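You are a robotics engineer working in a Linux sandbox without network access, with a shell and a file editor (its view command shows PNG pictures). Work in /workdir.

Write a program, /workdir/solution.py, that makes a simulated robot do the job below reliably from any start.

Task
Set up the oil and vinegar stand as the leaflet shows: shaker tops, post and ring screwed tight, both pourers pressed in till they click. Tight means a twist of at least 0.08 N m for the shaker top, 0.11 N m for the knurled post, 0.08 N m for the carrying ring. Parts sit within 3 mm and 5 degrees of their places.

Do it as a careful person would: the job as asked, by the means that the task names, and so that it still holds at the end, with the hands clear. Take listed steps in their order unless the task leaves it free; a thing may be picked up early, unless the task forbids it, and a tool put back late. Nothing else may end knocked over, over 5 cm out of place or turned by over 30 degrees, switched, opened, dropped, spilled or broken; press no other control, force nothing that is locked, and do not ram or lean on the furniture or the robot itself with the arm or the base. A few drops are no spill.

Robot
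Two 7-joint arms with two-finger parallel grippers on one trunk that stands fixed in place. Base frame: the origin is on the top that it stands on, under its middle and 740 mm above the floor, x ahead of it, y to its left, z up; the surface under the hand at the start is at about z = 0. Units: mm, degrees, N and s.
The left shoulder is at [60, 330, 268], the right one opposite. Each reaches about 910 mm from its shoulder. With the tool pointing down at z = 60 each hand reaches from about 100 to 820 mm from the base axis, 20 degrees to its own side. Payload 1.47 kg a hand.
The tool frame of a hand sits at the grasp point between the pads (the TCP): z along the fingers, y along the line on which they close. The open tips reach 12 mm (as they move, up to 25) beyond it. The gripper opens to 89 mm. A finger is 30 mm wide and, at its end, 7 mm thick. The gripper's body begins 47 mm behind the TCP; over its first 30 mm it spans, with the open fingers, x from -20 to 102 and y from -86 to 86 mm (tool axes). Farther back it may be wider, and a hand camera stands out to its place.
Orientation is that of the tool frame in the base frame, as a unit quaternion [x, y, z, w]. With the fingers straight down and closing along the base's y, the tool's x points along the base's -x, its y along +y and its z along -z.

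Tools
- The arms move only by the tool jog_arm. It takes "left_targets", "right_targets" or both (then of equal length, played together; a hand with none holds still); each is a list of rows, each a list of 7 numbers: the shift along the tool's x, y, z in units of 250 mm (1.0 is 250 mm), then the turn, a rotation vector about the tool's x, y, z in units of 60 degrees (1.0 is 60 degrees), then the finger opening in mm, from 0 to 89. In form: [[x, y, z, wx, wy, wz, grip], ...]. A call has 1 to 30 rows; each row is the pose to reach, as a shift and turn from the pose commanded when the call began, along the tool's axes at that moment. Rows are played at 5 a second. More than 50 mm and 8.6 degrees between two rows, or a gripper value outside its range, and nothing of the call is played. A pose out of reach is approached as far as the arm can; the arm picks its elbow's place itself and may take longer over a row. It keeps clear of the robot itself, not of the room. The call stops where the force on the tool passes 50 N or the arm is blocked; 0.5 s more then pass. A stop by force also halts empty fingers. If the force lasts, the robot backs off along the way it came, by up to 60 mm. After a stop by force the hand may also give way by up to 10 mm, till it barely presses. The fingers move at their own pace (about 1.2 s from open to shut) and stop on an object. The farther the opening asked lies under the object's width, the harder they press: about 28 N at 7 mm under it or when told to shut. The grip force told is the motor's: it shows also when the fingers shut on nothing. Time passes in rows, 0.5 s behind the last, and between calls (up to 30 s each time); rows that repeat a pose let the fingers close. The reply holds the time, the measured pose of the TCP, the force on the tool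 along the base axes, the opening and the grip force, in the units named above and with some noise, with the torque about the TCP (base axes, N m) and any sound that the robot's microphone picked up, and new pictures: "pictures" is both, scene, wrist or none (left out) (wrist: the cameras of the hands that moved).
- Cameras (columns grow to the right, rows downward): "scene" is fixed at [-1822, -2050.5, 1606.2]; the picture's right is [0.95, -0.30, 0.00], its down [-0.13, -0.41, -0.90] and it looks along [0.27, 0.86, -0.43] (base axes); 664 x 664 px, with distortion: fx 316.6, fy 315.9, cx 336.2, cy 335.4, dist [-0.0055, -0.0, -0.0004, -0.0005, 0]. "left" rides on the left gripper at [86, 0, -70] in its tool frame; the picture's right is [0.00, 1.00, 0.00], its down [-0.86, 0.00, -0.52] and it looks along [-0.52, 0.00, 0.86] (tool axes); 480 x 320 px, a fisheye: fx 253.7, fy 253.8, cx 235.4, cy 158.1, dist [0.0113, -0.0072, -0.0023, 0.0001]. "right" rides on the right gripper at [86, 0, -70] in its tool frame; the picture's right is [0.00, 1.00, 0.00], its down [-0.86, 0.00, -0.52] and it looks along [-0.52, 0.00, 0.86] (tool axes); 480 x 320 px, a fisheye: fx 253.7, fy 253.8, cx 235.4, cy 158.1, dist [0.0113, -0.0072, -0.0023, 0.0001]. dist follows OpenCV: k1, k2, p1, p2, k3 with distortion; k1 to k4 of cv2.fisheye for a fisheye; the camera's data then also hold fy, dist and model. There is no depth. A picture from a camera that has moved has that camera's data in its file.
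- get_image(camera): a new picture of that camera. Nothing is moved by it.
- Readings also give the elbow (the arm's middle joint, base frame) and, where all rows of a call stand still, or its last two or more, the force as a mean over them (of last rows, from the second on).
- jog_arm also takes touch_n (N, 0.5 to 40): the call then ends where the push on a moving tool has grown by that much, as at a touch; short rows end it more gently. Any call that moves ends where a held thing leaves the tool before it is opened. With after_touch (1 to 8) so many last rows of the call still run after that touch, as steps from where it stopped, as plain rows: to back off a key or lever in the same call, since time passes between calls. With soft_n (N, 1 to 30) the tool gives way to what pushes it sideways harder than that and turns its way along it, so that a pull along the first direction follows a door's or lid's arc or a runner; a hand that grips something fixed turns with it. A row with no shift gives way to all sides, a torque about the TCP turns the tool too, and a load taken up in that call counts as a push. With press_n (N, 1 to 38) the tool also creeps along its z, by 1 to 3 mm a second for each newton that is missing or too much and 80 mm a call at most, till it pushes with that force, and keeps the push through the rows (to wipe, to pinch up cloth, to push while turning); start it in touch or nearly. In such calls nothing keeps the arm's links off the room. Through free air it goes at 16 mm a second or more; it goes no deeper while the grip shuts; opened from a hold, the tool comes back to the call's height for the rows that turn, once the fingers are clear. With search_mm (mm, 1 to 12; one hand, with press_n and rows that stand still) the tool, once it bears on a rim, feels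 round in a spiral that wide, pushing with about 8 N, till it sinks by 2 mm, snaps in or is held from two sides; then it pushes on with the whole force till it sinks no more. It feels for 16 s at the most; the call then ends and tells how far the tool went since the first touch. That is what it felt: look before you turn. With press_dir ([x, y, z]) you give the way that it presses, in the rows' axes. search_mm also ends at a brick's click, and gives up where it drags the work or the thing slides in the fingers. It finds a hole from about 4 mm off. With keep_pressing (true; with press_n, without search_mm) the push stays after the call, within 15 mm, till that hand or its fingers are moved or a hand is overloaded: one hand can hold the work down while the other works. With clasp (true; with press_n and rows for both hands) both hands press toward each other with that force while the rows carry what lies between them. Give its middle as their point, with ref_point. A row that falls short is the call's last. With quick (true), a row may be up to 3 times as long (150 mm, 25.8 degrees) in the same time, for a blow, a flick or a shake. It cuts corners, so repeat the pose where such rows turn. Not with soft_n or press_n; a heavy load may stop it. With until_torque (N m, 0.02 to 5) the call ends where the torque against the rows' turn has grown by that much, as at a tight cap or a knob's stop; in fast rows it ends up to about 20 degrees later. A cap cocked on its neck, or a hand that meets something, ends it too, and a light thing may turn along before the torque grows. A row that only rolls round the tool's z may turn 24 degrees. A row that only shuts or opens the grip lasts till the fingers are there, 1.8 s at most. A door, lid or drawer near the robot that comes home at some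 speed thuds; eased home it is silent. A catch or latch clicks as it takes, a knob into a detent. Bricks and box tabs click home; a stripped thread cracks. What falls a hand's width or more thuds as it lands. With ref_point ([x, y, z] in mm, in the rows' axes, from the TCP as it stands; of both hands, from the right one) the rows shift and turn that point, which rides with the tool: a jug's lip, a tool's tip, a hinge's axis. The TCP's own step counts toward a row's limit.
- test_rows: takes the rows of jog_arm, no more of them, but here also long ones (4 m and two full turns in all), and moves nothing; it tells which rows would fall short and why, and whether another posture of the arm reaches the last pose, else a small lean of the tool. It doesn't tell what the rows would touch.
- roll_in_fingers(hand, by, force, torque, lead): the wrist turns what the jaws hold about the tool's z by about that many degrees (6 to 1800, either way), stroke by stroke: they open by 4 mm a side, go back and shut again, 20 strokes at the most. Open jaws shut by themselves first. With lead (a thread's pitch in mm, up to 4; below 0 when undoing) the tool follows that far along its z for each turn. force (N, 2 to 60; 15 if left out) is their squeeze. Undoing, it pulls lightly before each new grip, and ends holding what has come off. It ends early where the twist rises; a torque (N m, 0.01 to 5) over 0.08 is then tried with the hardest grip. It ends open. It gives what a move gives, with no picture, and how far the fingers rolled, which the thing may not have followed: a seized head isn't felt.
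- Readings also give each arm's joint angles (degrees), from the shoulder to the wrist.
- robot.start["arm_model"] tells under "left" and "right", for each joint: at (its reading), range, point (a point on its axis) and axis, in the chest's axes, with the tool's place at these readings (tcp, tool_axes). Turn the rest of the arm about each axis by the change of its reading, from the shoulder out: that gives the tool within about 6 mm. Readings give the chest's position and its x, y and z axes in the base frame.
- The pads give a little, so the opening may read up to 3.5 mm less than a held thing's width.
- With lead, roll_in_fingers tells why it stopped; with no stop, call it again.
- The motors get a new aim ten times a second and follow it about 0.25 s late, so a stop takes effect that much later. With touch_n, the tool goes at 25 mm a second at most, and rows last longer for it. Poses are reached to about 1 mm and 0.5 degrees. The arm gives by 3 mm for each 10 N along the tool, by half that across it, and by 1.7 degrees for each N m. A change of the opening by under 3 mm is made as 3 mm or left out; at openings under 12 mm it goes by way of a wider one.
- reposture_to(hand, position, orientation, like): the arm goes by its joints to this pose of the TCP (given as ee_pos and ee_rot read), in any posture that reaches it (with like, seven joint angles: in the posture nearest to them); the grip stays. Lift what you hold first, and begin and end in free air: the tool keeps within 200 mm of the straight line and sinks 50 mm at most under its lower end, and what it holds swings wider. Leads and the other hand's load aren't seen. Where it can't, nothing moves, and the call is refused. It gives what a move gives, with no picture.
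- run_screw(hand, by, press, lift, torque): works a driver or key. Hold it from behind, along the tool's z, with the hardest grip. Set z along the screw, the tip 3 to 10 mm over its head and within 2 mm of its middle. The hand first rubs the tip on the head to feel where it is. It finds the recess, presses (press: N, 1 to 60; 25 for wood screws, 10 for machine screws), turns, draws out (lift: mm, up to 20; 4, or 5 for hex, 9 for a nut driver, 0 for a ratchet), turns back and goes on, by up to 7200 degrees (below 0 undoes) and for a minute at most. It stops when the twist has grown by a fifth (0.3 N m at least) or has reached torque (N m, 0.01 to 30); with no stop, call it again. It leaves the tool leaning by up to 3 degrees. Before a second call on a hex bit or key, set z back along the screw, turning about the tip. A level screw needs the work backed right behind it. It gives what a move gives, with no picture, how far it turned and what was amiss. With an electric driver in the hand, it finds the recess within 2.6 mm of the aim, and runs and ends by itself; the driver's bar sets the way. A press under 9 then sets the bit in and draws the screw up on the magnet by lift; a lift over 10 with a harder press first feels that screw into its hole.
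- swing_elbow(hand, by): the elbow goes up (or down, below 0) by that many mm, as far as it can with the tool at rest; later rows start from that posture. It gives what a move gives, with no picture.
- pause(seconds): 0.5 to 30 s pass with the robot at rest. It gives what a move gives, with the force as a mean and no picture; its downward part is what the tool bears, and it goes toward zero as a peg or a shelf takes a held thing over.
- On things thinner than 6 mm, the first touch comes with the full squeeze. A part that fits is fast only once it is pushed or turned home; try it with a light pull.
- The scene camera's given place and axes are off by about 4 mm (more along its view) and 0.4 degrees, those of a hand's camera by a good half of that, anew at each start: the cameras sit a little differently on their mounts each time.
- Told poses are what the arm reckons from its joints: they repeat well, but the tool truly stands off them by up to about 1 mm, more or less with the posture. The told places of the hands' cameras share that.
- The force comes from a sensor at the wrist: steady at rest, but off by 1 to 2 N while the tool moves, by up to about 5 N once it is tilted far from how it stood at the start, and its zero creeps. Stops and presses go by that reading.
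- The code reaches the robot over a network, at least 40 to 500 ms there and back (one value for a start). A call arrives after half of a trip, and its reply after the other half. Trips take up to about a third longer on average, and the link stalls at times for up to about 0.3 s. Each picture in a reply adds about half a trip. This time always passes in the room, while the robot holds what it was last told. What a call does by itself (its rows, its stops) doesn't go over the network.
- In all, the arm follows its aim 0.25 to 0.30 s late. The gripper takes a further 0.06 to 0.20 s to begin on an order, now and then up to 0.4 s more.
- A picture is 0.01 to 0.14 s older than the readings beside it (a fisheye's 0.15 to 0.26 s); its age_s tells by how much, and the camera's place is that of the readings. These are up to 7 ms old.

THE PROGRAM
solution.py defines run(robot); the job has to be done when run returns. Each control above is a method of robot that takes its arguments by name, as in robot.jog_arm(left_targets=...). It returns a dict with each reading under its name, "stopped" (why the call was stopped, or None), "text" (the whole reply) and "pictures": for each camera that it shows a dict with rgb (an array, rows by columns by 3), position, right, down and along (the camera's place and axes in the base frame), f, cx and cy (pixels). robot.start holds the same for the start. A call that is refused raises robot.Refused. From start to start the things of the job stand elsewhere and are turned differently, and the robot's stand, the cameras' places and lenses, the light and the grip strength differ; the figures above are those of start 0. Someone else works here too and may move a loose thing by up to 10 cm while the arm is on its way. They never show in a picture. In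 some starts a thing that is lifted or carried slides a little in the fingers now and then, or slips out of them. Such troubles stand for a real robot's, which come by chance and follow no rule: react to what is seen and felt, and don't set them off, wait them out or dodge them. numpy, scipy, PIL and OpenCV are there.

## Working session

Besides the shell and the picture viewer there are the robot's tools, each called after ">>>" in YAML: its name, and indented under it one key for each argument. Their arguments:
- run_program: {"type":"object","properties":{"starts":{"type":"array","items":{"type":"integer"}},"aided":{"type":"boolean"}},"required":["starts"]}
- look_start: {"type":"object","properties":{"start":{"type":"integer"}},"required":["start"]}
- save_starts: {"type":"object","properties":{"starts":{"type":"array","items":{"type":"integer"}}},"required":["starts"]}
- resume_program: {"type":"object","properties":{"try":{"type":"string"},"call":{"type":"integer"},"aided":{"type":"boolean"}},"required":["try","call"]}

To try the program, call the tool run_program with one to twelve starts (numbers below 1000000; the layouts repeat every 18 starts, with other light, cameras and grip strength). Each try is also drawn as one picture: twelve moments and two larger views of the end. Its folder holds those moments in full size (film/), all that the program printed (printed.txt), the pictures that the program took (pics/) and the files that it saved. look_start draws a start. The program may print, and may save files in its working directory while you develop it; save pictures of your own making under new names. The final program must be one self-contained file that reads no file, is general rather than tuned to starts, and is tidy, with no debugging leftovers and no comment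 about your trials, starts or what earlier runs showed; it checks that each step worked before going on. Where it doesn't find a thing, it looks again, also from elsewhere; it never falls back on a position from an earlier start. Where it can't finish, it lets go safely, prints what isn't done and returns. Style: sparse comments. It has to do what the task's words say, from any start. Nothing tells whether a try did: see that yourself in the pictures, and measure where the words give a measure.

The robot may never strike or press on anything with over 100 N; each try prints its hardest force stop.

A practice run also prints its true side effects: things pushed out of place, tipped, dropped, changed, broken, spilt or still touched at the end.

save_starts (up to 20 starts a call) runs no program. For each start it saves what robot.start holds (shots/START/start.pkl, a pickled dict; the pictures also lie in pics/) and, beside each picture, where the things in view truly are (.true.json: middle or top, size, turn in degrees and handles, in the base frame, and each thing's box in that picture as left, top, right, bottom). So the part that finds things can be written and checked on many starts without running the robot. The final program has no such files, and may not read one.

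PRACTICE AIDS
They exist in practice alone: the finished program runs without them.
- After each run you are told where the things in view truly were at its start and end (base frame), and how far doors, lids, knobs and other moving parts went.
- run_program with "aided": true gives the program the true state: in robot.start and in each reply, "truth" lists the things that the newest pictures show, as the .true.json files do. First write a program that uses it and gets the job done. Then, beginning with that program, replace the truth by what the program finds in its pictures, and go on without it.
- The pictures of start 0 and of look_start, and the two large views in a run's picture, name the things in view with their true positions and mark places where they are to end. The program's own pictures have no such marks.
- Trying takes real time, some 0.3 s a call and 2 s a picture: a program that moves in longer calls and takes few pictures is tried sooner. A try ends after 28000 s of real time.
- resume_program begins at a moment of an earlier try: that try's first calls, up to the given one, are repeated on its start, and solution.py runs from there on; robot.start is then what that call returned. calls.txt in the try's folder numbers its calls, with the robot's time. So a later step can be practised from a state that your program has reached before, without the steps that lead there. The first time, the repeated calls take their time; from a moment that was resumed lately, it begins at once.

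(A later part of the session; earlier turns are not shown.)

```bash
cd /workdir && wc -l src/*.py && cat dev/build.sh && cat src/h_sight.py
```

```text
   88 src/a_geom.py
  221 src/b_shapes.py
  183 src/c_arm.py
  159 src/d_view.py
  116 src/e_parts.py
  262 src/f_cell.py
  179 src/g_find.py
  266 src/h_sight.py
  360 src/j_job.py
 1834 total
#!/bin/bash
cd /workdir; cat src/*.py > solution.py; for f in "$@"; do cat dev/$f.py >> solution.py; done; python -m py_compile solution.py && wc -l solution.py
# ---------------------------------------------------------------- looking

SPOTS = np.mgrid[-60:900:40, -700:720:40, 0:1].reshape(3, -1).T
SEEN, CLEAR, SURE = .42, .66, .7  # shares of a thing's edges that show in the pictures
MEMORY, NEAR = 20, 450


def quality(view, points, things):
    """How well the view shows the points, from 0 to 1."""
    uv, ways = view.project(points), points - view.eye
    hidden = view.sample(view.covered(things).astype(np.float32), uv.reshape(-1, len(SPOTS), 2)).reshape(uv.shape[:-1])
    return view.inside(uv, 15) * (1 - hidden) * np.clip((720 - length(ways)) / 300, .03, 1)


def around(centre, spread):
    weights = np.exp(-(length(SPOTS - centre * [1, 1, 0]) / spread) ** 2 / 2) + 1e-9
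    return weights / weights.sum()


def best_of(options):
    return max(options, key=lambda option: option[0], default=(0, None))


ANYWHERE = around(np.array([350, 0, 0]), 330)


class Sight:
    """Takes pictures and keeps the poses of the cell's things up to date."""

    def __init__(self, cell):
        self.cell = cell
        self.told = {arm: inv(arm.pose) @ told_pose(cell.readings['pictures'][arm.side]) for arm in cell.arms}
        self.mounts, self.finger_views, self.last = {}, {arm: [] for arm in cell.arms}, {}
        self.evidence, self.prior, self.seen = [], ANYWHERE, np.zeros(len(SPOTS))
        for arm in cell.arms:
            self.take_in(arm, cell.readings['pictures'][arm.side])

    def calibrate(self, arm, picture):
        """Finds where the camera truly sits from the outline of the open fingers."""
        views, trials = self.finger_views[arm], [Thing('fingers', FINGER_ENDS, at()) for _ in range(3)]
        views.append(View(picture, self.told[arm]))
        fingers = best_of((fit(each, views, [2, 2, 3.5, .2, .2, .2], self.told[arm]), each) for each in trials)[1]
        self.mounts[arm] = inv(fingers.pose) @ self.told[arm]

    def take_in(self, arm, picture):
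        if arm not in self.mounts or arm.width > OPEN - 1 and len(self.finger_views[arm]) < 5:
            self.calibrate(arm, picture)
        blockers = [Thing('hand', hand_solids(arm.width), arm.pose), self.cell.trunk]
        for each in self.cell.arms:
            centres, radii = each.balls(each.joints[None], each.width)
            solids = [drum(r, z - r, z + r, WHITE, x, y) for (x, y, z), r in zip(centres[0], radii)]
            blockers.append(Thing('arm', solids[:12] if each is arm else solids, at()))
        self.last[arm] = View(picture, arm.pose @ self.mounts[arm], blockers)
        return self.last[arm]

    def look(self, arm):
        """Takes a picture, and gives up the loose things that it shows to be gone."""
        arm.call('pause', seconds=.5)
        view = self.take_in(arm, arm.robot.get_image(camera=arm.side)['pictures'][arm.side])
        view.evidence = Evidence(view, self.cell.found())
        for thing in view.evidence.doubtful:
            if thing.host is None and thing.pose is not None and length(thing.middle - view.eye) < NEAR:
                if self.refit(thing, view, [3, 3, 0, 0, 0, 3]) < SEEN - .1:
                    self.lose(thing)
        return view

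    def lose(self, thing):
        """Gives up the thing's pose. The arms still keep off that place till it is found."""
        self.cell.last_places += [Thing(each.name, each.hull, each.pose) for each in self.cell.found()
                                  if each.place_on(thing) is not None and not isinstance(each.host, Arm)]
        self.prior = around(thing.middle, 80) + .2 * around(thing.middle, 250) + .05 * ANYWHERE
        self.evidence, self.seen, thing.last_seen = [], 0 * self.seen, thing.middle
        thing.host = thing.local = None
        return Trouble(f'the {thing.name} is not where it was')

    def refit(self, thing, view, sigma, pivot=None, restarts=(at(),), wider=None):
        """Corrects the pose of the thing, with all that it carries; if it shows poorly, also from the restarts (moves
        in the base frame) with a wider sigma. Returns how well it showed, NaN if it is out of sight."""
        whole, others = self.cell.assembly(thing)
        before, best = thing.pose, fit(whole, [view], sigma, pivot, others)
        merit, pose, middle = best, whole.pose, whole.middle
        for move in restarts if best < CLEAR else ():
            whole.pose = move @ before
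            support = fit(whole, [view], wider or np.multiply(sigma, 3), None if pivot is None else move @ pivot, others)
            penalty = .05 + .01 * min(length(whole.middle - middle), 20)
            if support - penalty > merit:
                best, merit, pose = support, support - penalty, whole.pose
        thing.pose = pose if best > SEEN else before
        return best

    def verify(self, thing, pose, evidence, lean):
        """A pose near to this one and how well the thing's edges show there; 0 unless its marks show bare table."""
        whole, others = self.cell.assembly(thing)
        whole.pose, turn = pose, 300 / length(whole.high - whole.low)
        views = [each.view for each in evidence[-5:]]
        support = fit(whole, views, [3, 3, 3 * lean, turn * lean, turn * lean, turn], others=others)
        good = support > thing.sharpness and sum(each.bare_share(whole) > .6 for each in self.evidence[-10:]) < len(evidence)
        for mark in apply(whole.pose, whole.shell[whole.hull[:, 8] == TABLE]):
            if good and max(np.mean(each.lookup(each.view.project(mark), TABLE) > .2) for each in self.evidence) < .4:
                self.attend(thing, whole.pose, mark[0])
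                good = False
        pose, thing.local = whole.pose, None
        return support if good else 0, pose

    def adopt(self, thing, support, pose):
        if support:
            thing.local = pose
            for each in self.evidence:
                each.explain(thing)
        return support > 0

    def attend(self, thing, pose, place):
        """Keeps a pose in mind for the next picture, and draws that toward the place."""
        thing.hunches = [pose, *thing.hunches[:2]]
        self.prior = np.maximum(self.prior, .2 * around(place, 50))

    def judge(self, thing, poses, lean):
        """The best of the poses that two pictures agree on. A place that only one shows is marked for another look."""
        whole, options = self.cell.assembly(thing)[0], []
        for pose in poses:
            scores = np.array([each.likeness(whole, pose[None])[0] for each in self.evidence])
            if (scores > .35).sum() > 1:
                evidence = [self.evidence[i] for i in np.nonzero(scores > .25)[0]]
                support, pose = self.verify(thing, pose, evidence, lean)
                options.append((support, pose))
                if thing.handled and pose[2, 2] < .9:
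                    options.append(self.verify(thing, pose @ thing.end_for_end, evidence, lean))
            elif scores.max() > .45:
                self.attend(thing, pose, pose[:3, 3])
        return best_of(options)

    def detect(self, thing, source, lean):
        """Sets the thing's pose if it is found. A weak or distant match counts only after more pictures."""
        whole, ground = self.cell.assembly(thing)[0], self.cell.ground(thing)

        def possible(points):
            sunk = np.mean((ground.depth(points) > 2) & (points[..., 2] > 0), -1)
            return self.cell.on_table(points, front=thing.front).all(-1) & (sunk < .3) & (points[..., 2].min(-1) < 45)

        poses, thing.hunches = thing.hunches, []
        for rest in thing.rests if thing.handled or len(self.evidence) == MEMORY else thing.rests[:1]:
            poses = [*candidates(whole, source, self.evidence[-10:], rest, possible, ground if lean else None), *poses]
        support, pose = self.judge(thing, poses, lean)
        if thing.handled and 0 < support < CLEAR:
            support, pose = best_of([(support, pose), self.judge(thing, ground.settle(whole, shaken(whole, pose)), True)])
        distant = support and lean and min(length(each.view.eye - pose[:3, 3]) for each in self.evidence) > NEAR
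        if distant or 0 < support < CLEAR - .015 * (len(self.evidence) - 2):
            self.attend(thing, pose, pose[:3, 3])
            return False
        return self.adopt(thing, support, pose)

    def search_stand(self, part):
        """Tries the part on its seat, then anywhere on the stand, where its material may not stand out."""
        if part.base.pose is None:
            return False
        seat = part.base.pose @ part.seat @ at(z=part.travel / 2)
        place = seat[:3, 3]
        self.prior = np.maximum(self.prior, .2 * around(place, 50))
        near = [each for each in self.evidence
                if length(each.view.eye - place) < NEAR and each.view.inside(each.view.project(place), 20)][-4:]
        if len(near) < 2 or near[-1] is not self.evidence[-1]:
            return False
        best = seated = best_of(self.verify(part, seat @ rot_z(spin), near, True) for spin in part.guises)
        if seated[0] < SURE and len(near) > 2:
            places, views = [place, part.last_seen, self.cell.table[:3, 3]], [each.view for each in near]
            poses = tumbled(part, places, views, self.cell.found(), self.cell.ground(part))
            best = best_of([seated, *(self.verify(part, pose, near, True) for pose in poses)])
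            part.hunches = [best[1], *part.hunches]
        lenient = len(self.evidence) > 7 and isinstance(part, Shaker)
        return best[0] >= SURE - .1 * lenient and self.adopt(part, *best)

    def turn_over(self, top, view):
        """Corrects how a shaker top lies, and tells if that changes much. Its outline suits many poses,
        but mostly it lies flat, and its holes tell one end from the other."""
        axis, sigma = top.pose[:3, 2], [4, 4, 0, 0, 0, 6]
        support, tilted, foot = self.refit(top, view, sigma), top.pose, top.middle * (1 - UP)
        if abs(axis[2]) > .97:
            top.pose = frame(top.middle) @ righting(axis * axis[2]) @ frame(-top.middle) @ tilted
        else:
            top.pose = frame(foot + self.cell.ground(top).depth(foot) * UP) @ top.rests[-1]
            if not self.refit(top, view, sigma) > max(top.sharpness, support - .08):
                top.pose = tilted
        facing = unit(view.eye - top.middle) @ top.pose[:3, 2]
        near_end = (top.pose if facing > 0 else top.pose @ top.end_for_end) @ at(z=16)
        others = [*view.blockers, *self.cell.assembly(top)[1]]
        hidden = any(thing.hides(apply(near_end, 5 * round_about(5, 4)), view.eye).any() for thing in others)
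        if abs(facing) > .5 and not hidden and shows_holes(view, near_end) != (facing > 0):
            top.pose = top.pose @ top.end_for_end
        return angle_between(axis, top.pose[:3, 2]) > 14

    def best_view(self):
        """The arm and joint angles that show the most of what is needed for the least travel."""
        cell, n, options = self.cell, 400, []
        need = self.prior * .3 ** self.seen * np.where(cell.on_table(SPOTS, 30), 1, .02 if cell.table is not None else .2)
        loaded = [arm for arm in cell.arms if arm.load]
        for arm in loaded or cell.arms:
            if cell.table is None:
                places = RNG.uniform([270, -130, 350], [400, 130, 420], (n, 3))
            else:
                places = SPOTS[RNG.choice(len(need), n, p=need / need.sum())] + RNG.normal([0, 0, 290], [130, 130, 60], (n, 3))
            upright = loaded and arm.load.spills
            turns = at(*-arm.pose[:3, 3]) @ arm.pose if upright else pointing_down(0, RNG.uniform(-25, 10, n))
            poses = frame(places) @ rot_z(RNG.uniform(0, 360, n)) @ turns
            q, ok = arm.solve(poses)
            ok &= places[:, 0] > 100
            ok[ok] = cell.gaps(arm, q[ok], OPEN, arm.load_balls(), cell.other(arm).parked) > 30
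            ok &= ~arm.shuns(q)
            q, poses, view = q[ok], poses[ok] @ self.mounts[arm], copy(self.last[arm])
            if not len(q):
                continue
            hand = view.blockers[0]
            held = [Thing(arm.load.name, arm.load.hull, hand.pose @ arm.load.local)] if loaded else []
            seen = quality(view, apply(view.pose @ inv(poses), SPOTS), [hand, *held])
            effort = 200 + np.abs(q - arm.joints).max(1) + np.abs(cell.other(arm).joints - cell.other(arm).parked).max()
            for i in np.argsort(-seen @ need / effort)[:12]:
                view.pose = poses[i]
                options.append((seen[i] * (quality(view, SPOTS, [cell.trunk, *cell.found()]) > 0) @ need / effort[i], arm, q[i]))
        if not options:
            raise Trouble('no place to look from')
        return best_of(options)[1:]

    def look_round(self):
        for arm in self.cell.arms:
            self.cell.rise(arm)
        arm, joints = self.best_view()
        if arm.load is None and arm.grip < OPEN:
            arm.set_grip(OPEN)
        self.cell.take_turn(arm, joints)
        return self.look(arm)

    def study(self, view):
        cell = self.cell
        self.evidence = [*self.evidence[1 - MEMORY:], view.evidence]
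        self.seen += quality(view, SPOTS, [*view.blockers, *cell.found()])
        awaited = set()
        for thing in cell.things:
            # A part is not looked for while a larger one of its material is missing, whose foot might pass for it.
            if thing.local is not None or len(self.evidence) < 2 or awaited & set(thing.skin_kinds):
                continue
            leans = (False, True)[:1 + (isinstance(thing, Part) and len(self.evidence) > (3 if thing.handled else 15))]
            tasks = [(source, lean) for lean in leans for source in self.evidence[::-1] if (thing, lean) not in source.searched]
            for source, lean in tasks:
                source.searched.add((thing, lean))
            if not (thing.handled and self.search_stand(thing)):
                any(self.detect(thing, *task) for task in tasks)
            if cell.table is None:
                if thing.local is None:
                    return
                cell.set_table(thing.pose)
            if thing.local is None and isinstance(thing, Part):
                awaited |= set(thing.skin_kinds)

    def search(self):
        """Looks from place to place till all things are found."""
        cell = self.cell
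        for _ in range(20):
            missing = [thing for thing in cell.things if thing.local is None]
            cell.floor = max([0] + [min(cell.assembly(thing)[0].high[2], 265) for thing in missing])
            if not missing:
                cell.last_places = []
                return
            self.study(self.look_round())
        self.seen /= 2
        raise Trouble('not found: ' + ', '.join(thing.name for thing in missing))
```

```bash
cd /workdir && cat src/j_job.py
```

```text
# ---------------------------------------------------------------- the job

TIGHT, RUN_IN, PUTS, PATIENCE = .2, 24, 3, 3600
# Places to try round a seat: along the camera's line of sight, where the picture tells least, and across it.
DABS = sorted(((u, v, 0) for u in np.arange(-4.5, 5, 1.5) for v in np.arange(-3, 4, 1.5) if u * u + 2 * v * v < 21),
              key=lambda dab: dab[0] ** 2 + 2 * dab[1] ** 2)


class Job:
    def __init__(self, robot):
        self.cell = Cell(robot)
        self.sight = Sight(self.cell)
        plinth = self.plinth = Thing('plinth', PLINTH)
        shakers = [Shaker('salt shaker', plinth, at(*SQUARE_SEATS[0], 20)),
                   Shaker('pepper shaker', plinth, at(*SQUARE_SEATS[1], 20), BLACK)]
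        bottles = [Bottle('oil bottle', plinth, at(*ROUND_SEATS[0], 20), GREEN),
                   Bottle('vinegar bottle', plinth, at(*ROUND_SEATS[1], 20), RED)]
        post = Post('knurled post', plinth, at(*STUD, 20))
        self.parts = [*shakers, *(Top('shaker top', shaker, at(z=48)) for shaker in shakers),
                      post, Ring('carrying ring', post, at(z=130)),
                      *bottles, *(Pourer('pourer', bottle, at(z=100)) for bottle in bottles)]
        self.cell.things = [plinth, Leaflet('leaflet', Leaflet.solids), Block('block', Block.solids),
                            *sorted(self.parts, key=lambda part: -np.prod(part.high - part.low))]
        self.stops, self.puts = None, 0

    def seats(self, part):
        pose = part.base.pose @ part.seat @ at(z=part.travel)
        pose[:3, :3] = self.plinth.pose[:3, :3]
        return pose @ rot_z(part.spins)

    def is_seated(self, part):
        off, slack = inv(self.seats(part)[0]) @ part.pose, 2 if part.home or part.turned > 200 else 1
        return (length(off[:2, 3]) < 2.8 * slack and -part.travel - 6 < off[2, 3] < 2.8 * slack
                and angle_between(off[:3, 2], UP) < 4 * slack)

    def check_stand(self, view):
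        plinth = self.plinth
        if plinth.pose is None:
            raise Trouble('the stand was moved')
        plinth.pose = at(z=-plinth.pose[2, 3]) @ plinth.pose
        if self.sight.refit(plinth, view, [3, 3, .3, 0, 0, 2]) < SEEN:
            raise self.sight.lose(plinth)

    def plan_grasp(self, part):
        """A grasp on the part or its loose twin, and the places to set it down at if that grasp cannot fit it."""
        cell, seats = self.cell, self.seats(part)
        for detour in False, True:
            for twin in (each for each in self.parts if each.name == part.name and each.host is None):
                part.trade_places(twin)
                plan, stops = cell.plan_detour(part, seats) if detour else (cell.plan_pick(part, seats, part.holds[:1]), None)
                if plan:
                    return plan, stops
                part.trade_places(twin)
        try:
            self.drag_out(part)
        finally:
            self.sight.lose(part)
        raise Trouble(f'no way to take hold of the {part.name} where it lay')

    def drag_out(self, part):
        (cost, arm, pose, joints, *_), shift = self.cell.plan_drag(part)
        if np.isinf(cost):
            return
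        part.handled = True
        arm.set_grip(0)
        self.cell.take_turn(arm, joints)
        if any(arm.straight(each, step=4, touch_n=4)['stopped'] for each in (pose, at(z=-15) @ pose)):
            arm.straight(shift @ arm.aim, step=2, press_n=4, press_dir=(-arm.aim[2, :3]).tolist())
        arm.straight(arm.aim @ at(z=-HOVER), step=10)

    def pick(self, part, plan):
        cell, sight, arm, hold = self.cell, self.sight, plan.arm, plan.hold
        held, before = inv(part.pose) @ plan.pose, part.middle
        arm.set_grip(plan.opening)
        cell.take_turn(arm, plan.joints)
        view = sight.look(arm)
        if len(cell.found()) < len(cell.things):
            return
        for thing in cell.things:
            if thing is not part and thing.host is None and thing.distance(before) < 80:
                sight.refit(thing, view, [2, 2, 0, 0, 0, 2])
        if isinstance(part, Top) and (part.handled or part.pose[2, 2] < .9) and sight.turn_over(part, view):
            return
        upright, cornered = abs(part.pose[2, 2]) > .9, isinstance(part, Shaker)
        restarts = frame(before) @ rot_z([0, 30, -30] if upright and cornered else [0]) @ frame(-before)
        if not sight.refit(part, view, [4, 4, 0, 0, 0, 6 * (cornered or not upright)], restarts=restarts) > SEEN:
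            raise sight.lose(part)
        pose = part.pose @ held
        if length(part.middle - before) > 12 or length(turn_of(inv(plan.pose) @ pose)) > 15:
            return
        if np.isinf(cell.rate(arm, pose[None], pose[None] @ at(z=-HOVER), plan.opening)[1][0]):
            return
        part.handled = True
        arm.straight(pose @ at(z=-HOVER + 15))
        if arm.straight(pose, step=5, touch_n=7)['stopped']:
            raise sight.lose(part)
        arm.set_grip(0)
        if abs(arm.width - hold.width) > 3.5:
            raise sight.lose(part)
        arm.load, arm.hold, arm.held_width, arm.grasp = part, hold, arm.width, inv(held)
        part.taken, part.host, part.local, part.turned, part.home = part.pose, arm, inv(held), 0, False
        arm.straight(at(z=RISE) @ arm.aim, step=5)

    def bring_over(self, arm, seats):
        """Brings the part in the hand over one of the seats. Returns that seat's number and a picture from there."""
        part = arm.load
        part.local = arm.grasp
        plan = self.cell.plan_place(arm, part, seats, inv(part.local), arm.hold)
        if np.isinf(plan.cost):
            self.puts = PUTS
            raise Trouble(f'the {part.name} cannot be put down with this grasp')
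        chosen = length((seats - plan.pose @ part.local).reshape(-1, 16)).argmin()
        self.cell.take_turn(arm, plan.joints)
        view = self.sight.look(arm)
        pads, sideways = arm.pose @ at(z=tip_reach(arm.width) - arm.hold.depth), np.cross(arm.pose[:3, 1], UP)
        slides = [frame(aside * sideways - down * UP) for aside in (-8, 0, 8) for down in (3, 11)]
        support = self.sight.refit(part, view, [1.6 - abs(arm.pose[2, 2]), .3, 2, .3, 3, .5], pads, slides, [5, .3, 5, .3, 6, .5])
        if support < SEEN - .1 and self.puts <= PUTS:
            self.puts = PUTS
            raise Trouble(f'the {part.name} does not sit in the hand as meant')
        return chosen, view

    def lower(self, arm, seat, entry, beyond=8):
        """Lowers the part till it touches, slowly from the height entry above the seat on.
        Returns how high it stands then, if it has not slid down in the fingers."""
        target = seat @ inv(arm.load.local)
        if length((arm.aim - target)[:2, 3]) > .1:
            arm.straight(at(z=entry + 12) @ target, step=10)
        if not arm.straight(at(z=entry + 5) @ target, step=4, touch_n=7)['stopped']:
            lag = (arm.aim - arm.pose)[:3, 3] * [1, 1, 0]
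            if not arm.straight(at(*lag - beyond * UP) @ target, step=1.5, touch_n=5)['stopped']:
                raise Trouble(f'the {arm.load.name} met no seat')
        return (arm.pose @ arm.grasp - seat)[2, 3]

    def dab_in(self, arm, seat, eye):
        """Dabs the part down round its seat till one dab proves clearly lower than the rim, then round that one."""
        overlap, toward = arm.load.overlap, seat[:3, 3] - eye
        shifts = at(*(rot_z(np.degrees(np.arctan2(toward[1], toward[0])))[:3, :3] @ np.transpose(DABS)))
        slid = max(0, (arm.pose @ arm.grasp - arm.load.pose)[2, 3])
        spots, tried, heights, entered = list(shifts @ seat), [], [], False
        while spots:
            tried.append(spots.pop(0))
            heights.append(self.lower(arm, tried[-1], overlap))
            if not entered and min(heights) < np.clip(max(heights), overlap, overlap + slid + 2) - .45 * overlap:
                entered, spots = True, list(shifts[:9] @ tried[np.argmin(heights)])
            if entered and heights[-1] < min(heights) + 1:
                return
            arm.straight(at(z=overlap + 3) @ arm.aim, step=10)
        raise Trouble(f'the {arm.load.name} does not go in')

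    def let_go(self, arm, host, pose):
        part, arm.load = arm.load, None
        part.host = host
        part.pose = pose
        arm.set_grip(arm.held_width + 10)
        arm.straight(arm.aim @ at(z=-HOVER))

    def put(self, arm):
        part, base = arm.load, arm.load.base
        chosen, view = self.bring_over(arm, self.seats(part))
        self.check_stand(view)
        if base is not self.plinth and not self.sight.refit(base, view, [.7, .7, 0, 0, 0, 1.5], restarts=()) > SEEN:
            raise Trouble(f'the {base.name} is not seen in its place')
        seat = self.seats(part)[chosen]
        self.dab_in(arm, seat, view.eye)
        if (part.pose - seat)[2, 3] > 2.3:
            arm.jog(arm.aim[None], hold=4, press_n=9, press_dir=(-arm.aim[2, :3]).tolist())
        self.let_go(arm, base, seat)
        self.check_seated(arm, part)

    def check_seated(self, arm, part):
        view, meant = self.sight.look(arm), part.local
        self.check_stand(view)
        if self.sight.refit(part, view, [.7, .7, 2, 1, 1, 2], part.pose, restarts=()) < SEEN or not self.is_seated(part):
            raise self.sight.lose(part)
        part.local = meant

    def reach_down(self, part, opening):
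        """Brings a hand just above the seated part. Returns the arm, the grip pose, its roll and all the free rolls."""
        hold, ring = part.finish, isinstance(part, Ring)
        from_above = hold.spot @ pointing_down(0) @ at(z=hold.depth - tip_reach(hold.width))
        arm, rolls, joints = self.cell.plan_strokes(part.pose @ from_above, opening, 180 if ring else 48)
        first = np.argmax(rolls % 180 == 0) if ring else 0 if part.turns else len(rolls) // 2
        arm.set_grip(opening)
        self.cell.take_turn(arm, joints[first])
        view, place = self.sight.look(arm), part.local[:3, 3]
        self.check_stand(view)
        if self.sight.refit(part, view, [1.2, 1.2, 0, 0, 0, 3 * ring], restarts=()) < SEEN:
            raise self.sight.lose(part)
        grip = part.pose @ from_above
        part.local[:3, 3] = place
        arm.straight(grip @ rot_z(rolls[first]) @ at(z=-45))
        if arm.straight(grip @ rot_z(rolls[first]), step=5, touch_n=7)['stopped']:
            raise Trouble(f'the hand met something at the {part.name}')
        return arm, grip, rolls[first], rolls

    def press(self, part):
        """Presses on the collar with the finger tips, astride the spout, till it clicks."""
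        arm = self.reach_down(part, part.finish.width)[0]
        start, zero, arm.heard = arm.aim, arm.read('wrist_force'), ''
        for depth in np.arange(4, 40, 1.5):
            arm.straight(start @ at(z=depth))
            force = arm.read('wrist_force') - zero
            if 'snap' in arm.heard or force[2] > 41:
                break
            start = at(*.15 * force[:2]) @ start
        if 'snap' in arm.heard:
            part.local, part.home = part.local @ at(z=-part.travel), True
        arm.straight(start @ at(z=-HOVER), step=10)
        self.check_seated(arm, part)
        if not part.home:
            raise Trouble('the pourer does not click')

    def screw(self, part):
        ring, width, total = isinstance(part, Ring), part.finish.width, 360 * part.turns
        opening, before = 56 if ring else width + 12, part.turned
        arm, grip, roll, rolls = self.reach_down(part, opening)
        if ring and not part.turned:
            roll = self.square_up(arm, part, grip, roll, rolls)
        for _ in range(30):
            zero, idle = arm.read('wrist_force'), arm.read('wrist_torque')[2]
            arm.set_grip(0)
            if abs(arm.width - width) > 3.5:
                raise self.sight.lose(part)
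            grip = at(*.1 * (arm.read('wrist_force') - zero)[:2]) @ grip
            span = rolls[-1] - roll
            fast = np.clip(total - 60 - part.turned, 0, span)
            angles = np.r_[np.linspace(0, fast, int(fast / 22) + 2), np.linspace(fast, span, int((span - fast) / 4) + 2)]
            angles = np.unique(angles)[1:]
            sunk = (np.minimum(part.turned + angles, total) - min(part.turned, total)) * part.travel / total
            reply = arm.follow(grip @ rot_z(roll + angles) @ at(z=sunk), until_torque=TIGHT)
            tight = reply['stopped'] or arm.read('wrist_torque')[2] - idle > .8 * TIGHT
            done = (turn_of(inv(grip @ rot_z(roll)) @ arm.pose)[2] + 10) % 360 - 10
            sunk = np.interp(done, angles, sunk)
            part.turned += done
            part.local = part.local @ rot_z(-done) @ at(z=-sunk)
            grip = grip @ at(z=sunk)
            arm.set_grip(opening)
            if tight or part.turned > total + 400:
                break
            roll = arm.roll(grip, roll + done, rolls[0] + (roll + done - rolls[0]) % 180 * ring)
        # A stop that comes too soon counts only if a new grip meets it again.
        part.home = bool(tight) and (part.turned > total - 100 or before > max(total / 2, part.turned - 30))
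        arm.straight(arm.aim @ at(z=-HOVER))
        if not tight:
            raise self.sight.lose(part)
        self.check_seated(arm, part)
        if not part.home:
            raise Trouble(f'the {part.name} is not yet tight')

    def square_up(self, arm, ring, grip, roll, rolls):
        """The ring ends a little past whole turns from where its thread takes, and the thread takes anew only after a
        forward turn. So the ring is eased up and turned forward into line with the stand. Returns the hand's roll."""
        in_line = roll + (turn_of(inv(self.plinth.pose) @ ring.pose)[2] - 3) % 180 + np.array([-180, 0, 180])
        in_line = in_line[(in_line >= rolls[0] + RUN_IN) & (in_line < rolls[-1])]
        if not len(in_line):
            return roll
        goal, raised = in_line[np.abs(in_line - roll).argmin()], grip @ at(z=-3.4)
        arm.set_grip(0)
        arm.straight(raised @ rot_z(roll), step=.35)
        arm.roll(raised, arm.roll(raised, roll, goal - RUN_IN), goal)
        arm.straight(grip @ rot_z(goal) @ at(z=.4), step=.7)
        ring.local = ring.local @ rot_z(roll - goal)
        return goal

    def set_down(self, arm):
        part, stop = arm.load, self.stops[self.bring_over(arm, self.stops)[0]]
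        if self.puts <= PUTS:
            part.local = arm.grasp
        self.lower(arm, stop, 0, 25)
        self.let_go(arm, None, stop)
        if self.puts > PUTS:
            self.sight.lose(part)

    def advance(self, part):
        """Does the next thing that the part needs."""
        cell = self.cell
        self.sight.search()
        if isinstance(part.host, Arm):
            self.puts += 1
            if self.puts > PUTS:
                self.stops = cell.resting_places(part.host)
            self.put(part.host) if self.stops is None else self.set_down(part.host)
        elif part.host is None and self.is_seated(part):
            part.ride_on(part.base)
            part.local[:3] = (part.seat @ at(z=part.travel * (not part.turned)) @ rot_z(turn_of(part.local)[2]))[:3]
        elif part.host is None:
            (plan, self.stops), self.puts = self.plan_grasp(part), 0
            self.pick(part, plan)
        elif not part.done:
            self.screw(part) if part.turns else self.press(part)

    def inspect(self):
        """Looks over the finished stand; a part that two pictures miss is given up. Tells whether all is there."""
        sight, misses = self.sight, dict.fromkeys(self.parts, 0)
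        sight.search()
        sight.prior, sight.seen = around(self.plinth.middle, 90), 0 * sight.seen
        for _ in range(4):
            view = sight.look_round()
            self.check_stand(view)
            for part in list(misses):
                support = sight.refit(part, view, [.3, .3, .3, 0, 0, 0], restarts=())
                misses[part] += support < SEEN - .1
                if support >= SEEN - .1:
                    del misses[part]
            if not misses:
                return True
        if max(misses.values()) > 1:
            raise sight.lose(max(misses, key=misses.get))
        return False

    def back_off(self, arm):
        arm.call('pause', seconds=1)
        if arm.lost_load():
            self.sight.lose(arm.load)
            arm.load = None
        if arm.load is None and arm.read('finger_force') > 5:
            arm.set_grip(arm.width + 12)
        if self.cell.gaps(arm, arm.joints[None], arm.width, arm.load_balls())[0] < 15 or arm.pose[2, 3] < 150:
            arm.straight(at(z=RISE) @ arm.aim if arm.load else arm.aim @ at(z=-40))

    def fold_arms(self):
        for arm in self.cell.arms:
            arm.straight(at(z=max(0, 340 - arm.aim[2, 3])) @ arm.aim, step=40)
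        self.cell.floor = 265
        for arm in self.cell.arms:
            self.cell.travel(arm, FOLDED)
            self.sight.study(self.sight.look(arm))

    def attempt(self, action, *arguments):
        try:
            return action(*arguments)
        except Trouble as trouble:
            print(trouble)
            self.cell.doubt += 2
            for arm in self.cell.arms if action != self.back_off else ():
                self.attempt(self.back_off, arm)

    def run(self):
        cell, tries = self.cell, Counter()
        self.attempt(self.fold_arms)
        while cell.readings['clock'] < PATIENCE:
            part = next((part for part in [arm.load for arm in cell.arms] + self.parts if part and not part.done), None)
            cell.doubt *= part in tries
            tries[part] += 1
            if tries[part] > (40 if part else 3) or not part and self.attempt(self.inspect):
                break
            if part:
                self.attempt(self.advance, part)
        for arm in cell.arms:
            if arm.load:
                self.stops, self.puts, cell.floor = cell.resting_places(arm), PUTS + 1, 0
                any(self.attempt(self.set_down, arm) for _ in range(4) if arm.load)
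            self.attempt(cell.travel, arm, arm.parked)
        undone = [part.name for part in self.parts if not part.done]
        print('Not done: ' + ', '.join(undone) if undone else 'The stand is set up.')


def run(robot):
    Job(robot).run()
```

```bash
cd /workdir && cat src/g_find.py src/e_parts.py
```

```text
# ---------------------------------------------------------------- finding things

# Lightness, yellowness and redness of each material, counted from the table's, and how much they vary.
TONES = np.float32([[1 / 3, 1 / 3, 1 / 3], [.5, .5, -1], [.65, -1.35, .7]])
MATERIALS = [([40, 27, 0], [45, 9, 5]), ([-145, 11, 3], [38, 11, 6]), ([-90, 67, -44], [42, 28, 20]),
             ([-115, 46, 41], [42, 20, 20]), ([-20, 108, -36], [55, 30, 14]), ([-10, 83, -3], [45, 20, 8])]
COMPASS = round_about(12, 2 * np.pi)[:, :2]


def density(tones, mean, spread):
    spread = np.float32(spread)
    return np.prod((1 + ((tones - np.float32(mean)) / spread) ** 2 / 6) ** -3.5 / spread, -1)


class Evidence:
    """For each pixel of a view and each material: 0.5 if it shows there, -0.5 if not, 0 if known things leave it open."""

    def __init__(self, view, things):
        self.view, self.rays, self.doubtful, self.searched = view, np.float32(view.rays()), [], set()
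        self.maps = np.zeros(self.rays.shape[:2] + (TABLE + 1,), np.float32)
        ground = view.eye - self.rays * view.eye[2] / np.minimum(self.rays[..., 2:], -.01)
        blocked = view.covered(view.blockers, 3) | ~view.inside(view.pixels(), 1)
        table = (length(ground - [330, 0, 0]) < 420) & (ground[..., 0] > 30) & ~blocked & ~view.covered(things)
        if table.sum() < 1500:
            return
        tones = view.image @ TONES.T
        light, yellow, _ = np.median(tones[table], 0)
        tones -= np.median(tones[table & (tones[..., 1] <= yellow) & (tones[..., 0] > light - 60)], 0)
        weight = np.exp(-length(tones / np.float32([50, 9, 7])) ** 2)
        sums = cv2.GaussianBlur(np.dstack([tones * weight[..., None], weight]), (0, 0), 12)
        local = tones - np.minimum(sums[..., :3] / (sums[..., 3:] + .02), np.float32([70, 9, 9]))
        bare, shaded, scuffed = (density(local, [0, 0, 0], [10, 4, 3]), density(local, [-35, 0, 0], [25, 5, 4]),
                                 density(local, [5, 25, 0], [10, 18, 4]))
        odds = np.dstack([density(tones, *material) for material in MATERIALS] + [4 * bare + shaded + .15 * scuffed])
        self.maps[~blocked] = (odds / (odds.sum(-1, keepdims=True) + 1e-8) - .5)[~blocked]
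        self.doubtful = [thing for thing in things if self.bare_share(thing) > .35]
        for thing in things:
            self.explain(thing)

    def bare_share(self, thing):
        """How much of the thing lies where the picture shows the table."""
        points, matt = thing.posed_skin(thing.pose)
        return np.mean(self.lookup(self.view.project(points[matt & (thing.skin_kinds != TABLE)]), TABLE) > .2)

    def explain(self, thing):
        """A known thing may hide anything. Other materials than its own count only before the plinth and the block."""
        for kind in np.unique(thing.hull[:, 8]).astype(int):
            unexplained = np.arange(TABLE + 1) != kind
            unexplained[[RED, WOOD, TABLE]] &= kind != WOOD, kind != BRASS, False
            pixels = self.view.covered([thing], 2, kind)
            self.maps[pixels] = self.maps[pixels].clip(0) * unexplained * (not isinstance(thing, (Leaflet, Part)))

    def lookup(self, uv, kinds):
        u, v = np.moveaxis(np.rint(uv).astype(int), -1, 0)
        return self.maps[v.clip(0, self.maps.shape[0] - 1), u.clip(0, self.maps.shape[1] - 1), kinds]

    def likeness(self, thing, poses):
        """From 0 to 1: whether the thing's materials show where the poses put them, with table round about."""
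        points, matt = thing.posed_skin(poses)
        shown = self.lookup(self.view.project(points), thing.skin_kinds)
        groups = thing.skin_kinds[:, None] == np.unique(thing.skin_kinds)
        shares = (matt * (shown + .5) * (shown != 0)) @ groups / (matt * np.where(shown == 0, .3, 1) @ groups)
        shares = np.sort(shares)[:, -2:]  # further materials may well be hidden
        uv = self.view.project(apply(poses, thing.shell[:, np.r_[0:16:2, 32:48:2]].reshape(-1, 3)))
        margin = 3 + 400 / length(poses[:, None, None, :3, 3] - self.view.eye)
        around = np.take_along_axis(uv, (uv @ COMPASS.T).argmax(1)[..., None], 1) + margin * COMPASS
        return shares.prod(1) ** (1 / shares.shape[1]) * np.sqrt(.5 + self.lookup(around, TABLE).mean(1))

    def guesses(self, thing, rests, n):
        """Poses at rest that put some point of the thing on a pixel of its material."""
        beside = cv2.GaussianBlur(self.maps[..., TABLE] + .5, (0, 0), 5) ** 2 * (self.rays[..., 2] < -.3)
        points = RNG.integers(len(thing.skin), size=n)
        pixels = np.zeros(n, int)
        for kind in np.unique(thing.skin_kinds):
            weight = np.cumsum(self.maps[..., kind].clip(0) * beside, dtype=float)
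            these = thing.skin_kinds[points] == kind
            pixels[these] = np.searchsorted(weight, RNG.random(these.sum()) * weight[-1])
        poses = rot_z(RNG.uniform(0, 360, n)) @ rests[RNG.integers(len(rests), size=n)]
        rays, offsets = self.rays.reshape(-1, 3)[pixels], apply(poses, thing.skin[points, None])[:, 0]
        poses[:, :3, 3] += self.view.eye + rays * (offsets[:, 2:] - self.view.eye[2]) / rays[:, 2:] - offsets
        return poses[thing.skin_kinds[points] != TABLE]


def shaken(thing, pose, n=20):
    """Poses round this one, half of them turned end for end."""
    middle = apply(pose, (thing.low + thing.high)[None] / 2)[0]
    moves = frame(middle + RNG.normal(0, 6, (n, 3)), RNG.normal(0, 12, (n, 3))) @ rot_z(180 * np.arange(n)) @ frame(-middle)
    return moves @ pose @ rot_z(RNG.normal(0, 20, n))


def distinct(points, apart, keep, together):
    """The numbers of the first points, with so many at most close together while there are others."""
    crowded = np.tril(cdist(points, points) < apart, -1).sum(1)
    return np.argsort(crowded // together, kind='stable')[:keep]


def candidates(thing, source, evidence, rest, possible, ground=None):
    """Distinct poses of the thing that suit the source picture, each moved to where it suits all the evidence best.
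    With a ground they may lean and lie on what stands there."""
    middle, size, rests = (thing.low + thing.high) / 2, length(thing.high - thing.low), rest[None]
    if ground:
        rests = frame(turn=RNG.normal(0, 15, (300, 3))) @ rest
        rests = at(z=RNG.uniform(0, 22, 300) - apply(rests, thing.skin)[..., 2].min(1)) @ rests
    poses = source.guesses(thing, rests, 16000)
    poses = ground.settle(thing, poses) if ground else poses
    poses = poses[possible(apply(poses, thing.skin[::4]))][:3000]
    scores = source.likeness(thing, poses)
    if not (scores > .1).any():
        return []
    for share, keep, tries in ((1, 40, 25), (.6, 20, 40), (.3, 8, 60), (.15, 4, 80), (.08, 4, 80)):
        poses = poses[np.argsort(-scores)[:300]]
        places = apply(poses, middle[None])
        order = distinct(places[:, 0], size / 3, keep, keep // 5 + 1)
        poses, places, keep = poses[order], places[order], len(order)
        shifts, turns = RNG.normal(size=(2, keep, tries, 3)) * share
        shifts *= (size / 12 + 3) * (1 - UP)
        turns *= 1500 / (size + 20) * (1 if ground else UP)
        turns[..., 2] += 90 * RNG.integers(4, size=(keep, tries)) * (RNG.random((keep, tries)) < .2)
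        shifts[:, 0] = turns[:, 0] = 0
        trials = frame(places + shifts, turns * UP) @ frame(turn=turns * (1 - UP)) @ frame(-places) @ poses[:, None]
        trials = ground.settle(thing, trials) if ground else trials
        totals = sum(each.likeness(thing, trials.reshape(-1, 4, 4)) for each in evidence).reshape(keep, tries)
        totals *= possible(apply(trials, thing.skin[::4]))
        poses, scores = trials[np.arange(keep), totals.argmax(1)], totals.max(1)
    return poses[np.argsort(-scores)]


def shows_holes(view, face):
    """Whether a shaker top's ring of six holes shows near the middle of this plane."""
    middles = np.mgrid[-5:5.1:.5, -5:5.1:.5, 0:1].reshape(3, -1).T
    shades = view.sample(view.image, view.project(apply(face, middles[:, None] + 5 * round_about(24, 6.28)))).mean(-1)
    waves = np.abs(np.fft.rfft(shades, norm='forward'))
    return np.max(waves[:, 6] - 2 * waves[:, [3, 4, 5, 7, 8]].mean(1)) > 1.5


def strange_edges(view, things):
    """The picture's edges that belong to none of the things: strength and doubled direction, as complex numbers."""
    down, right = np.gradient(view.image, axis=(0, 1))
    doubled = np.sum((down - 1j * right) ** 2, -1)
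    steep = np.sqrt(np.abs(doubled)) + 1e-3
    crests, known = (steep - gaussian_filter(steep, 1.5)).clip(0), np.uint8(view.covered(view.blockers, 3))
    for thing in things:
        edges = view.visible_edges(thing, things)
        dashes = view.project(apply(thing.pose, edges[:, None, :3] + edges[:, None, 3:6] * [[-3], [3]]))
        cv2.polylines(known, list(np.int32(dashes + .5)), False, 1, 2)
    return doubled / steep ** 2 * crests / (crests + 2) * (known == 0) * view.inside(view.pixels())


def outline_likeness(part, poses, view, strange):
    """How well the part's outline meets the strange edges. Matches that all run one way count little."""
    edges = part.outlines[((apply(inv(poses), view.eye[None])[:, 0] - part.waist * UP) @ ASPECTS.T).argmax(1)]
    uv, ahead = view.project(apply(poses, np.stack([edges[..., :3], edges[..., :3] + edges[..., 3:]])))
    doubled, (u, v) = (unit(ahead - uv) @ [1, -1j]) ** 2, np.moveaxis(np.rint(uv).astype(int), -1, 0)
    met = (strange[v.clip(0, strange.shape[0] - 1), u.clip(0, strange.shape[1] - 1)] * doubled).real
    return met.mean(1) - .7 * np.abs(np.mean(met * doubled, 1))


def tumbled(part, places, views, things, ground, n=50000):
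    """Distinct poses in which the part may lie on the things near the places, any way up, judged by its outline alone."""
    middle, size = (part.low + part.high) / 2, length(part.high - part.low)
    strange = {view: strange_edges(view, things) for view in views}
    turns = Rotation.from_quat(RNG.normal(size=(n, 4))).as_rotvec(degrees=True)
    poses = frame(RNG.choice(places, n) + RNG.normal(0, 40, (n, 3)), turns) @ frame(-middle)
    poses = at(z=RNG.uniform(0, 45, n) - apply(poses, part.skin)[..., 2].min(1)) @ poses
    for blur, keep, tries in ((3, 800, 15), (2, 300, 25), (1.5, 80, 50), (1, 20, 100), (.8, 6, 1)):
        points = apply(poses, part.skin[::4])
        depths = ground.depth(points)
        over, buried = depths + points[..., 2] > 1, (depths > 1) & (points[..., 2] < 18)
        poses = poses[over.any(1) & ~buried.any(1) & (np.mean(depths > 2, 1) < .3)]
        scores = sum(outline_likeness(part, poses, view, gaussian_filter(strange[view], blur)) for view in views)
        poses = poses[np.argsort(-scores)[:2000]]
        middles = apply(poses, middle[None])
        order = distinct(np.c_[middles[:, 0], 20 * poses[:, :3, 2]], size / 5, keep, keep // 20 + 1)
        shifts, turns = RNG.normal(size=(2, len(order), tries, 3)) * blur * (np.arange(tries) > 0)[:, None]
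        poses = frame(middles[order] + shifts, turns * 160 / size) @ frame(-middles[order]) @ poses[order, None]
        poses = poses.reshape(-1, 4, 4)
    return poses


# ---------------------------------------------------------------- the things of the job

# A part is gripped at spot, where it is width wide, with the finger tips depth beyond that point.
# Pitch 0 is a hand that comes down the spot's z axis; one that comes from the side sits higher by shift.
Hold = namedtuple('Hold', 'spot width depth shift pitches')
FROM_ABOVE = (0, 15, -15, 30, -30, 45, 60, 75, 90, 105)
ANY_WAY = (0, 30, -30, 45, -45, 60, -60, 75, -75, 90, -90, 105, -105, 120, -120, 135, -135, 150, -150, 180)
ASPECTS = unit(RNG.normal(size=(300, 3)))


class Part(Thing):
    """A part with z along its axis and a seat on its base. The first hold serves to fit it, the others only to move
    it, and finish to drive it home. It enters its seat by overlap and then goes home by travel.
    Its guises are the turns about its axis in which it looks different; turned end for end about its waist,
    it looks most alike."""
    rolls = spins = np.arange(0, 360, 15)
    turns = travel = turned = 0
    spills, home, finish, taken, guises = False, False, None, None, [0]

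    def __init__(self, name, base, seat, colour=WHITE):
        super().__init__(name, [[*solid[:8], colour if colour == BLACK else solid[8] or colour] for solid in self.solids])
        self.base, self.seat, self.end_for_end = base, seat, at(z=2 * self.waist) @ rot_y(180)

    @property
    def done(self):
        return self.host is self.base and (self.home or not self.finish)

    @cached_property
    def outlines(self):
        """For each of the aspects, points on the edges that show from there, and the edges' directions."""
        alone, outlines = Thing(self.name, self.solids, at()), []
        for eye in alone.middle + 320 * ASPECTS:
            edges = self.edges(eye, 2)
            edges = edges[~alone.hides(edges[:, :3], eye)]
            outlines.append(edges[np.linspace(0, len(edges) - 1, 36, dtype=int), :6])
        return np.array(outlines)

    def trade_places(self, twin):
        self.local, twin.local, self.handled, twin.handled = twin.local, self.local, twin.handled, self.handled


class Shaker(Part):
    solids = [square(17.05, .9, 45.9), drum(12.2, 45.9, 57), drum(9.6, 56, 57, HOLE)]
    holds = [Hold(at(z=37), 34, 9, 0, FROM_ABOVE), Hold(at(z=25), 34, 9, 0, ANY_WAY)]
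    rolls = spins = np.arange(0, 360, 90)
    rests = [at(), at(z=17) @ rot_y(90)]
    overlap, spills, sharpness, waist = 16, True, .5, 23.5


class Top(Part):
    solids = [drum(15.9, -.3, 14.4), drum(12, 14.4, 17, UNSEEN), drum(13.8, -.3, .7, HOLE)]
    holds = [Hold(at(z=9), 32.8, 5, 14, FROM_ABOVE), Hold(at(z=8), 32.8, 4.5, 0, (*ANY_WAY[:11], 114, -114, 160, -160, 180))]
    rests = [at(), at(z=16.5) @ rot_y(91), at(z=17) @ rot_y(180)]  # on its side it is on the brink of toppling
    overlap, turns, travel, sheen, waist, finish = 5, 1.5, 3.5, 5, 8.5, holds[0]

    def spread_skin(self, shares):
        ring = round_about(16, 6.28)
        return np.vstack([r * ring + z * UP for r, z in ((10, 1), (15, 6), (15, 10), (10, 16))]), np.full(64, WHITE)


class Post(Part):
    solids = [drum(9.7, 0, 14.8, BRASS), drum(5.8, 14.8, 106, BRASS), drum(9.8, 106, 128.6, BRASS),
              drum(3.2, 128.6, 139.5, BRASS), drum(4.8, 0, 1, HOLE)]
    holds = [Hold(at(z=118), 20, 9, 0, FROM_ABOVE),
             *(Hold(at(z=z), width, 7, 0, ANY_WAY) for z, width in ((118, 20), (75, 12), (45, 12), (8, 20)))]
    rests = [at(z=5), at(z=9) @ rot_y(89.4)]
    overlap, turns, travel, sharpness, waist, finish = 7.5, 3, 4, .58, 65, holds[0]


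class Ring(Part):
    solids, hoop = [drum(8.7, 0, 13.5, BRASS), drum(5, 13.5, 18, UNSEEN)], (16.8, 3.15, 36)
    holds = [Hold(at(z=36), 40.7, 6, -5, (98, 90, 82, 105)), Hold(at(z=7), 17.6, 7, 0, ANY_WAY),
             Hold(frame([0, 0, 28], [-8, 0, 0]) @ rot_y(90), 57, 6, 0, (90, -90, 75, -75, 105, -105))]
    rolls, guises = np.array([90, 270]), range(0, 180, 15)
    rests = [at(z=10.6) @ rot_y(98) @ rot_z(90)]
    overlap, turns, travel, sharpness, waist, finish = 6, 3, 4, .52, 36, Hold(at(z=36), 6.5, 4, 0, ())


class Bottle(Part):
    solids = [*cones([(22.45, 0), (22.35, 70), (20.8, 81), (16.1, 89), (10.7, 95), (10.8, 116)]), drum(8.6, 115, 116, HOLE)]
    holds = [Hold(at(z=106), 22, 8, 6, FROM_ABOVE), Hold(at(z=55), 45.5, 12, 0, ANY_WAY)]
    rests = [at(), at(z=23) @ rot_y(90)]
    overlap, spills, sharpness, waist = 20, True, .4, 50


class Pourer(Part):
    solids = [*cones([(5.9, 0), (8.1, 17.4)], WOOD), drum(10.9, 17.4, 28.5), *cones([(3.8, 28.5), (1.7, 62)])]
    holds = [Hold(at(z=23), 21.6, 8, 11, (90, 82, 98, 75, 105)), Hold(at(z=23), 21.6, 8, 0, ANY_WAY)]
    rests = [at(z=11) @ rot_y(90)]
    overlap, travel, sharpness, waist = 15, 1, .67, 23
    finish = Hold(at(z=28.5), 13, -4, 0, ())


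class Leaflet(Thing):
    """A folded sheet that stands like a tent behind the stand; z runs up its front."""
    solids = [slab(-210, 210, 0, 1, 0, 305), slab(-209, 209, 2, 100, 0, 290, UNSEEN), slab(-220, 220, 0, 1, -13, -12, TABLE),
              *(slab(x, x + 1, 0, 1, 5, 45, TABLE) for x in (-221, 220))]
    rests = [frame([0, -95, 0], [-29.5, 0, 0])]
    sharpness, front = .72, 110


class Block(Thing):
    solids, sharpness = [slab(-100, 100, -28, 28, 0, 20, WOOD)], .7


SQUARE_SEATS = [(-45.5, -36.2), (45.5, -36.2)]
ROUND_SEATS = [(-58.2, 30), (58.2, 30)]
STUD = (0, 12)
PLINTH = [slab(-100, 100, -70, 70, 17.8, 18.8), slab(-99, 99, -69, 69, 0, 17, UNSEEN),
          drum(3.5, 19, 31.5, BRASS, *STUD),
          *(square(20.2, 19, 36.2, BRASS, *xy) for xy in SQUARE_SEATS),
          *(drum(26.5, 19, 40.2, BRASS, *xy) for xy in ROUND_SEATS)]
MAST = [drum(52, 0, 45), drum(38, 45, 92), slab(-105, 72, -25, 25, 90, 110),
        *(slab(-60 - z / 4, 42 - z / 4.5, -20, 20, z, z + 130) for z in range(110, 900, 130))]
```

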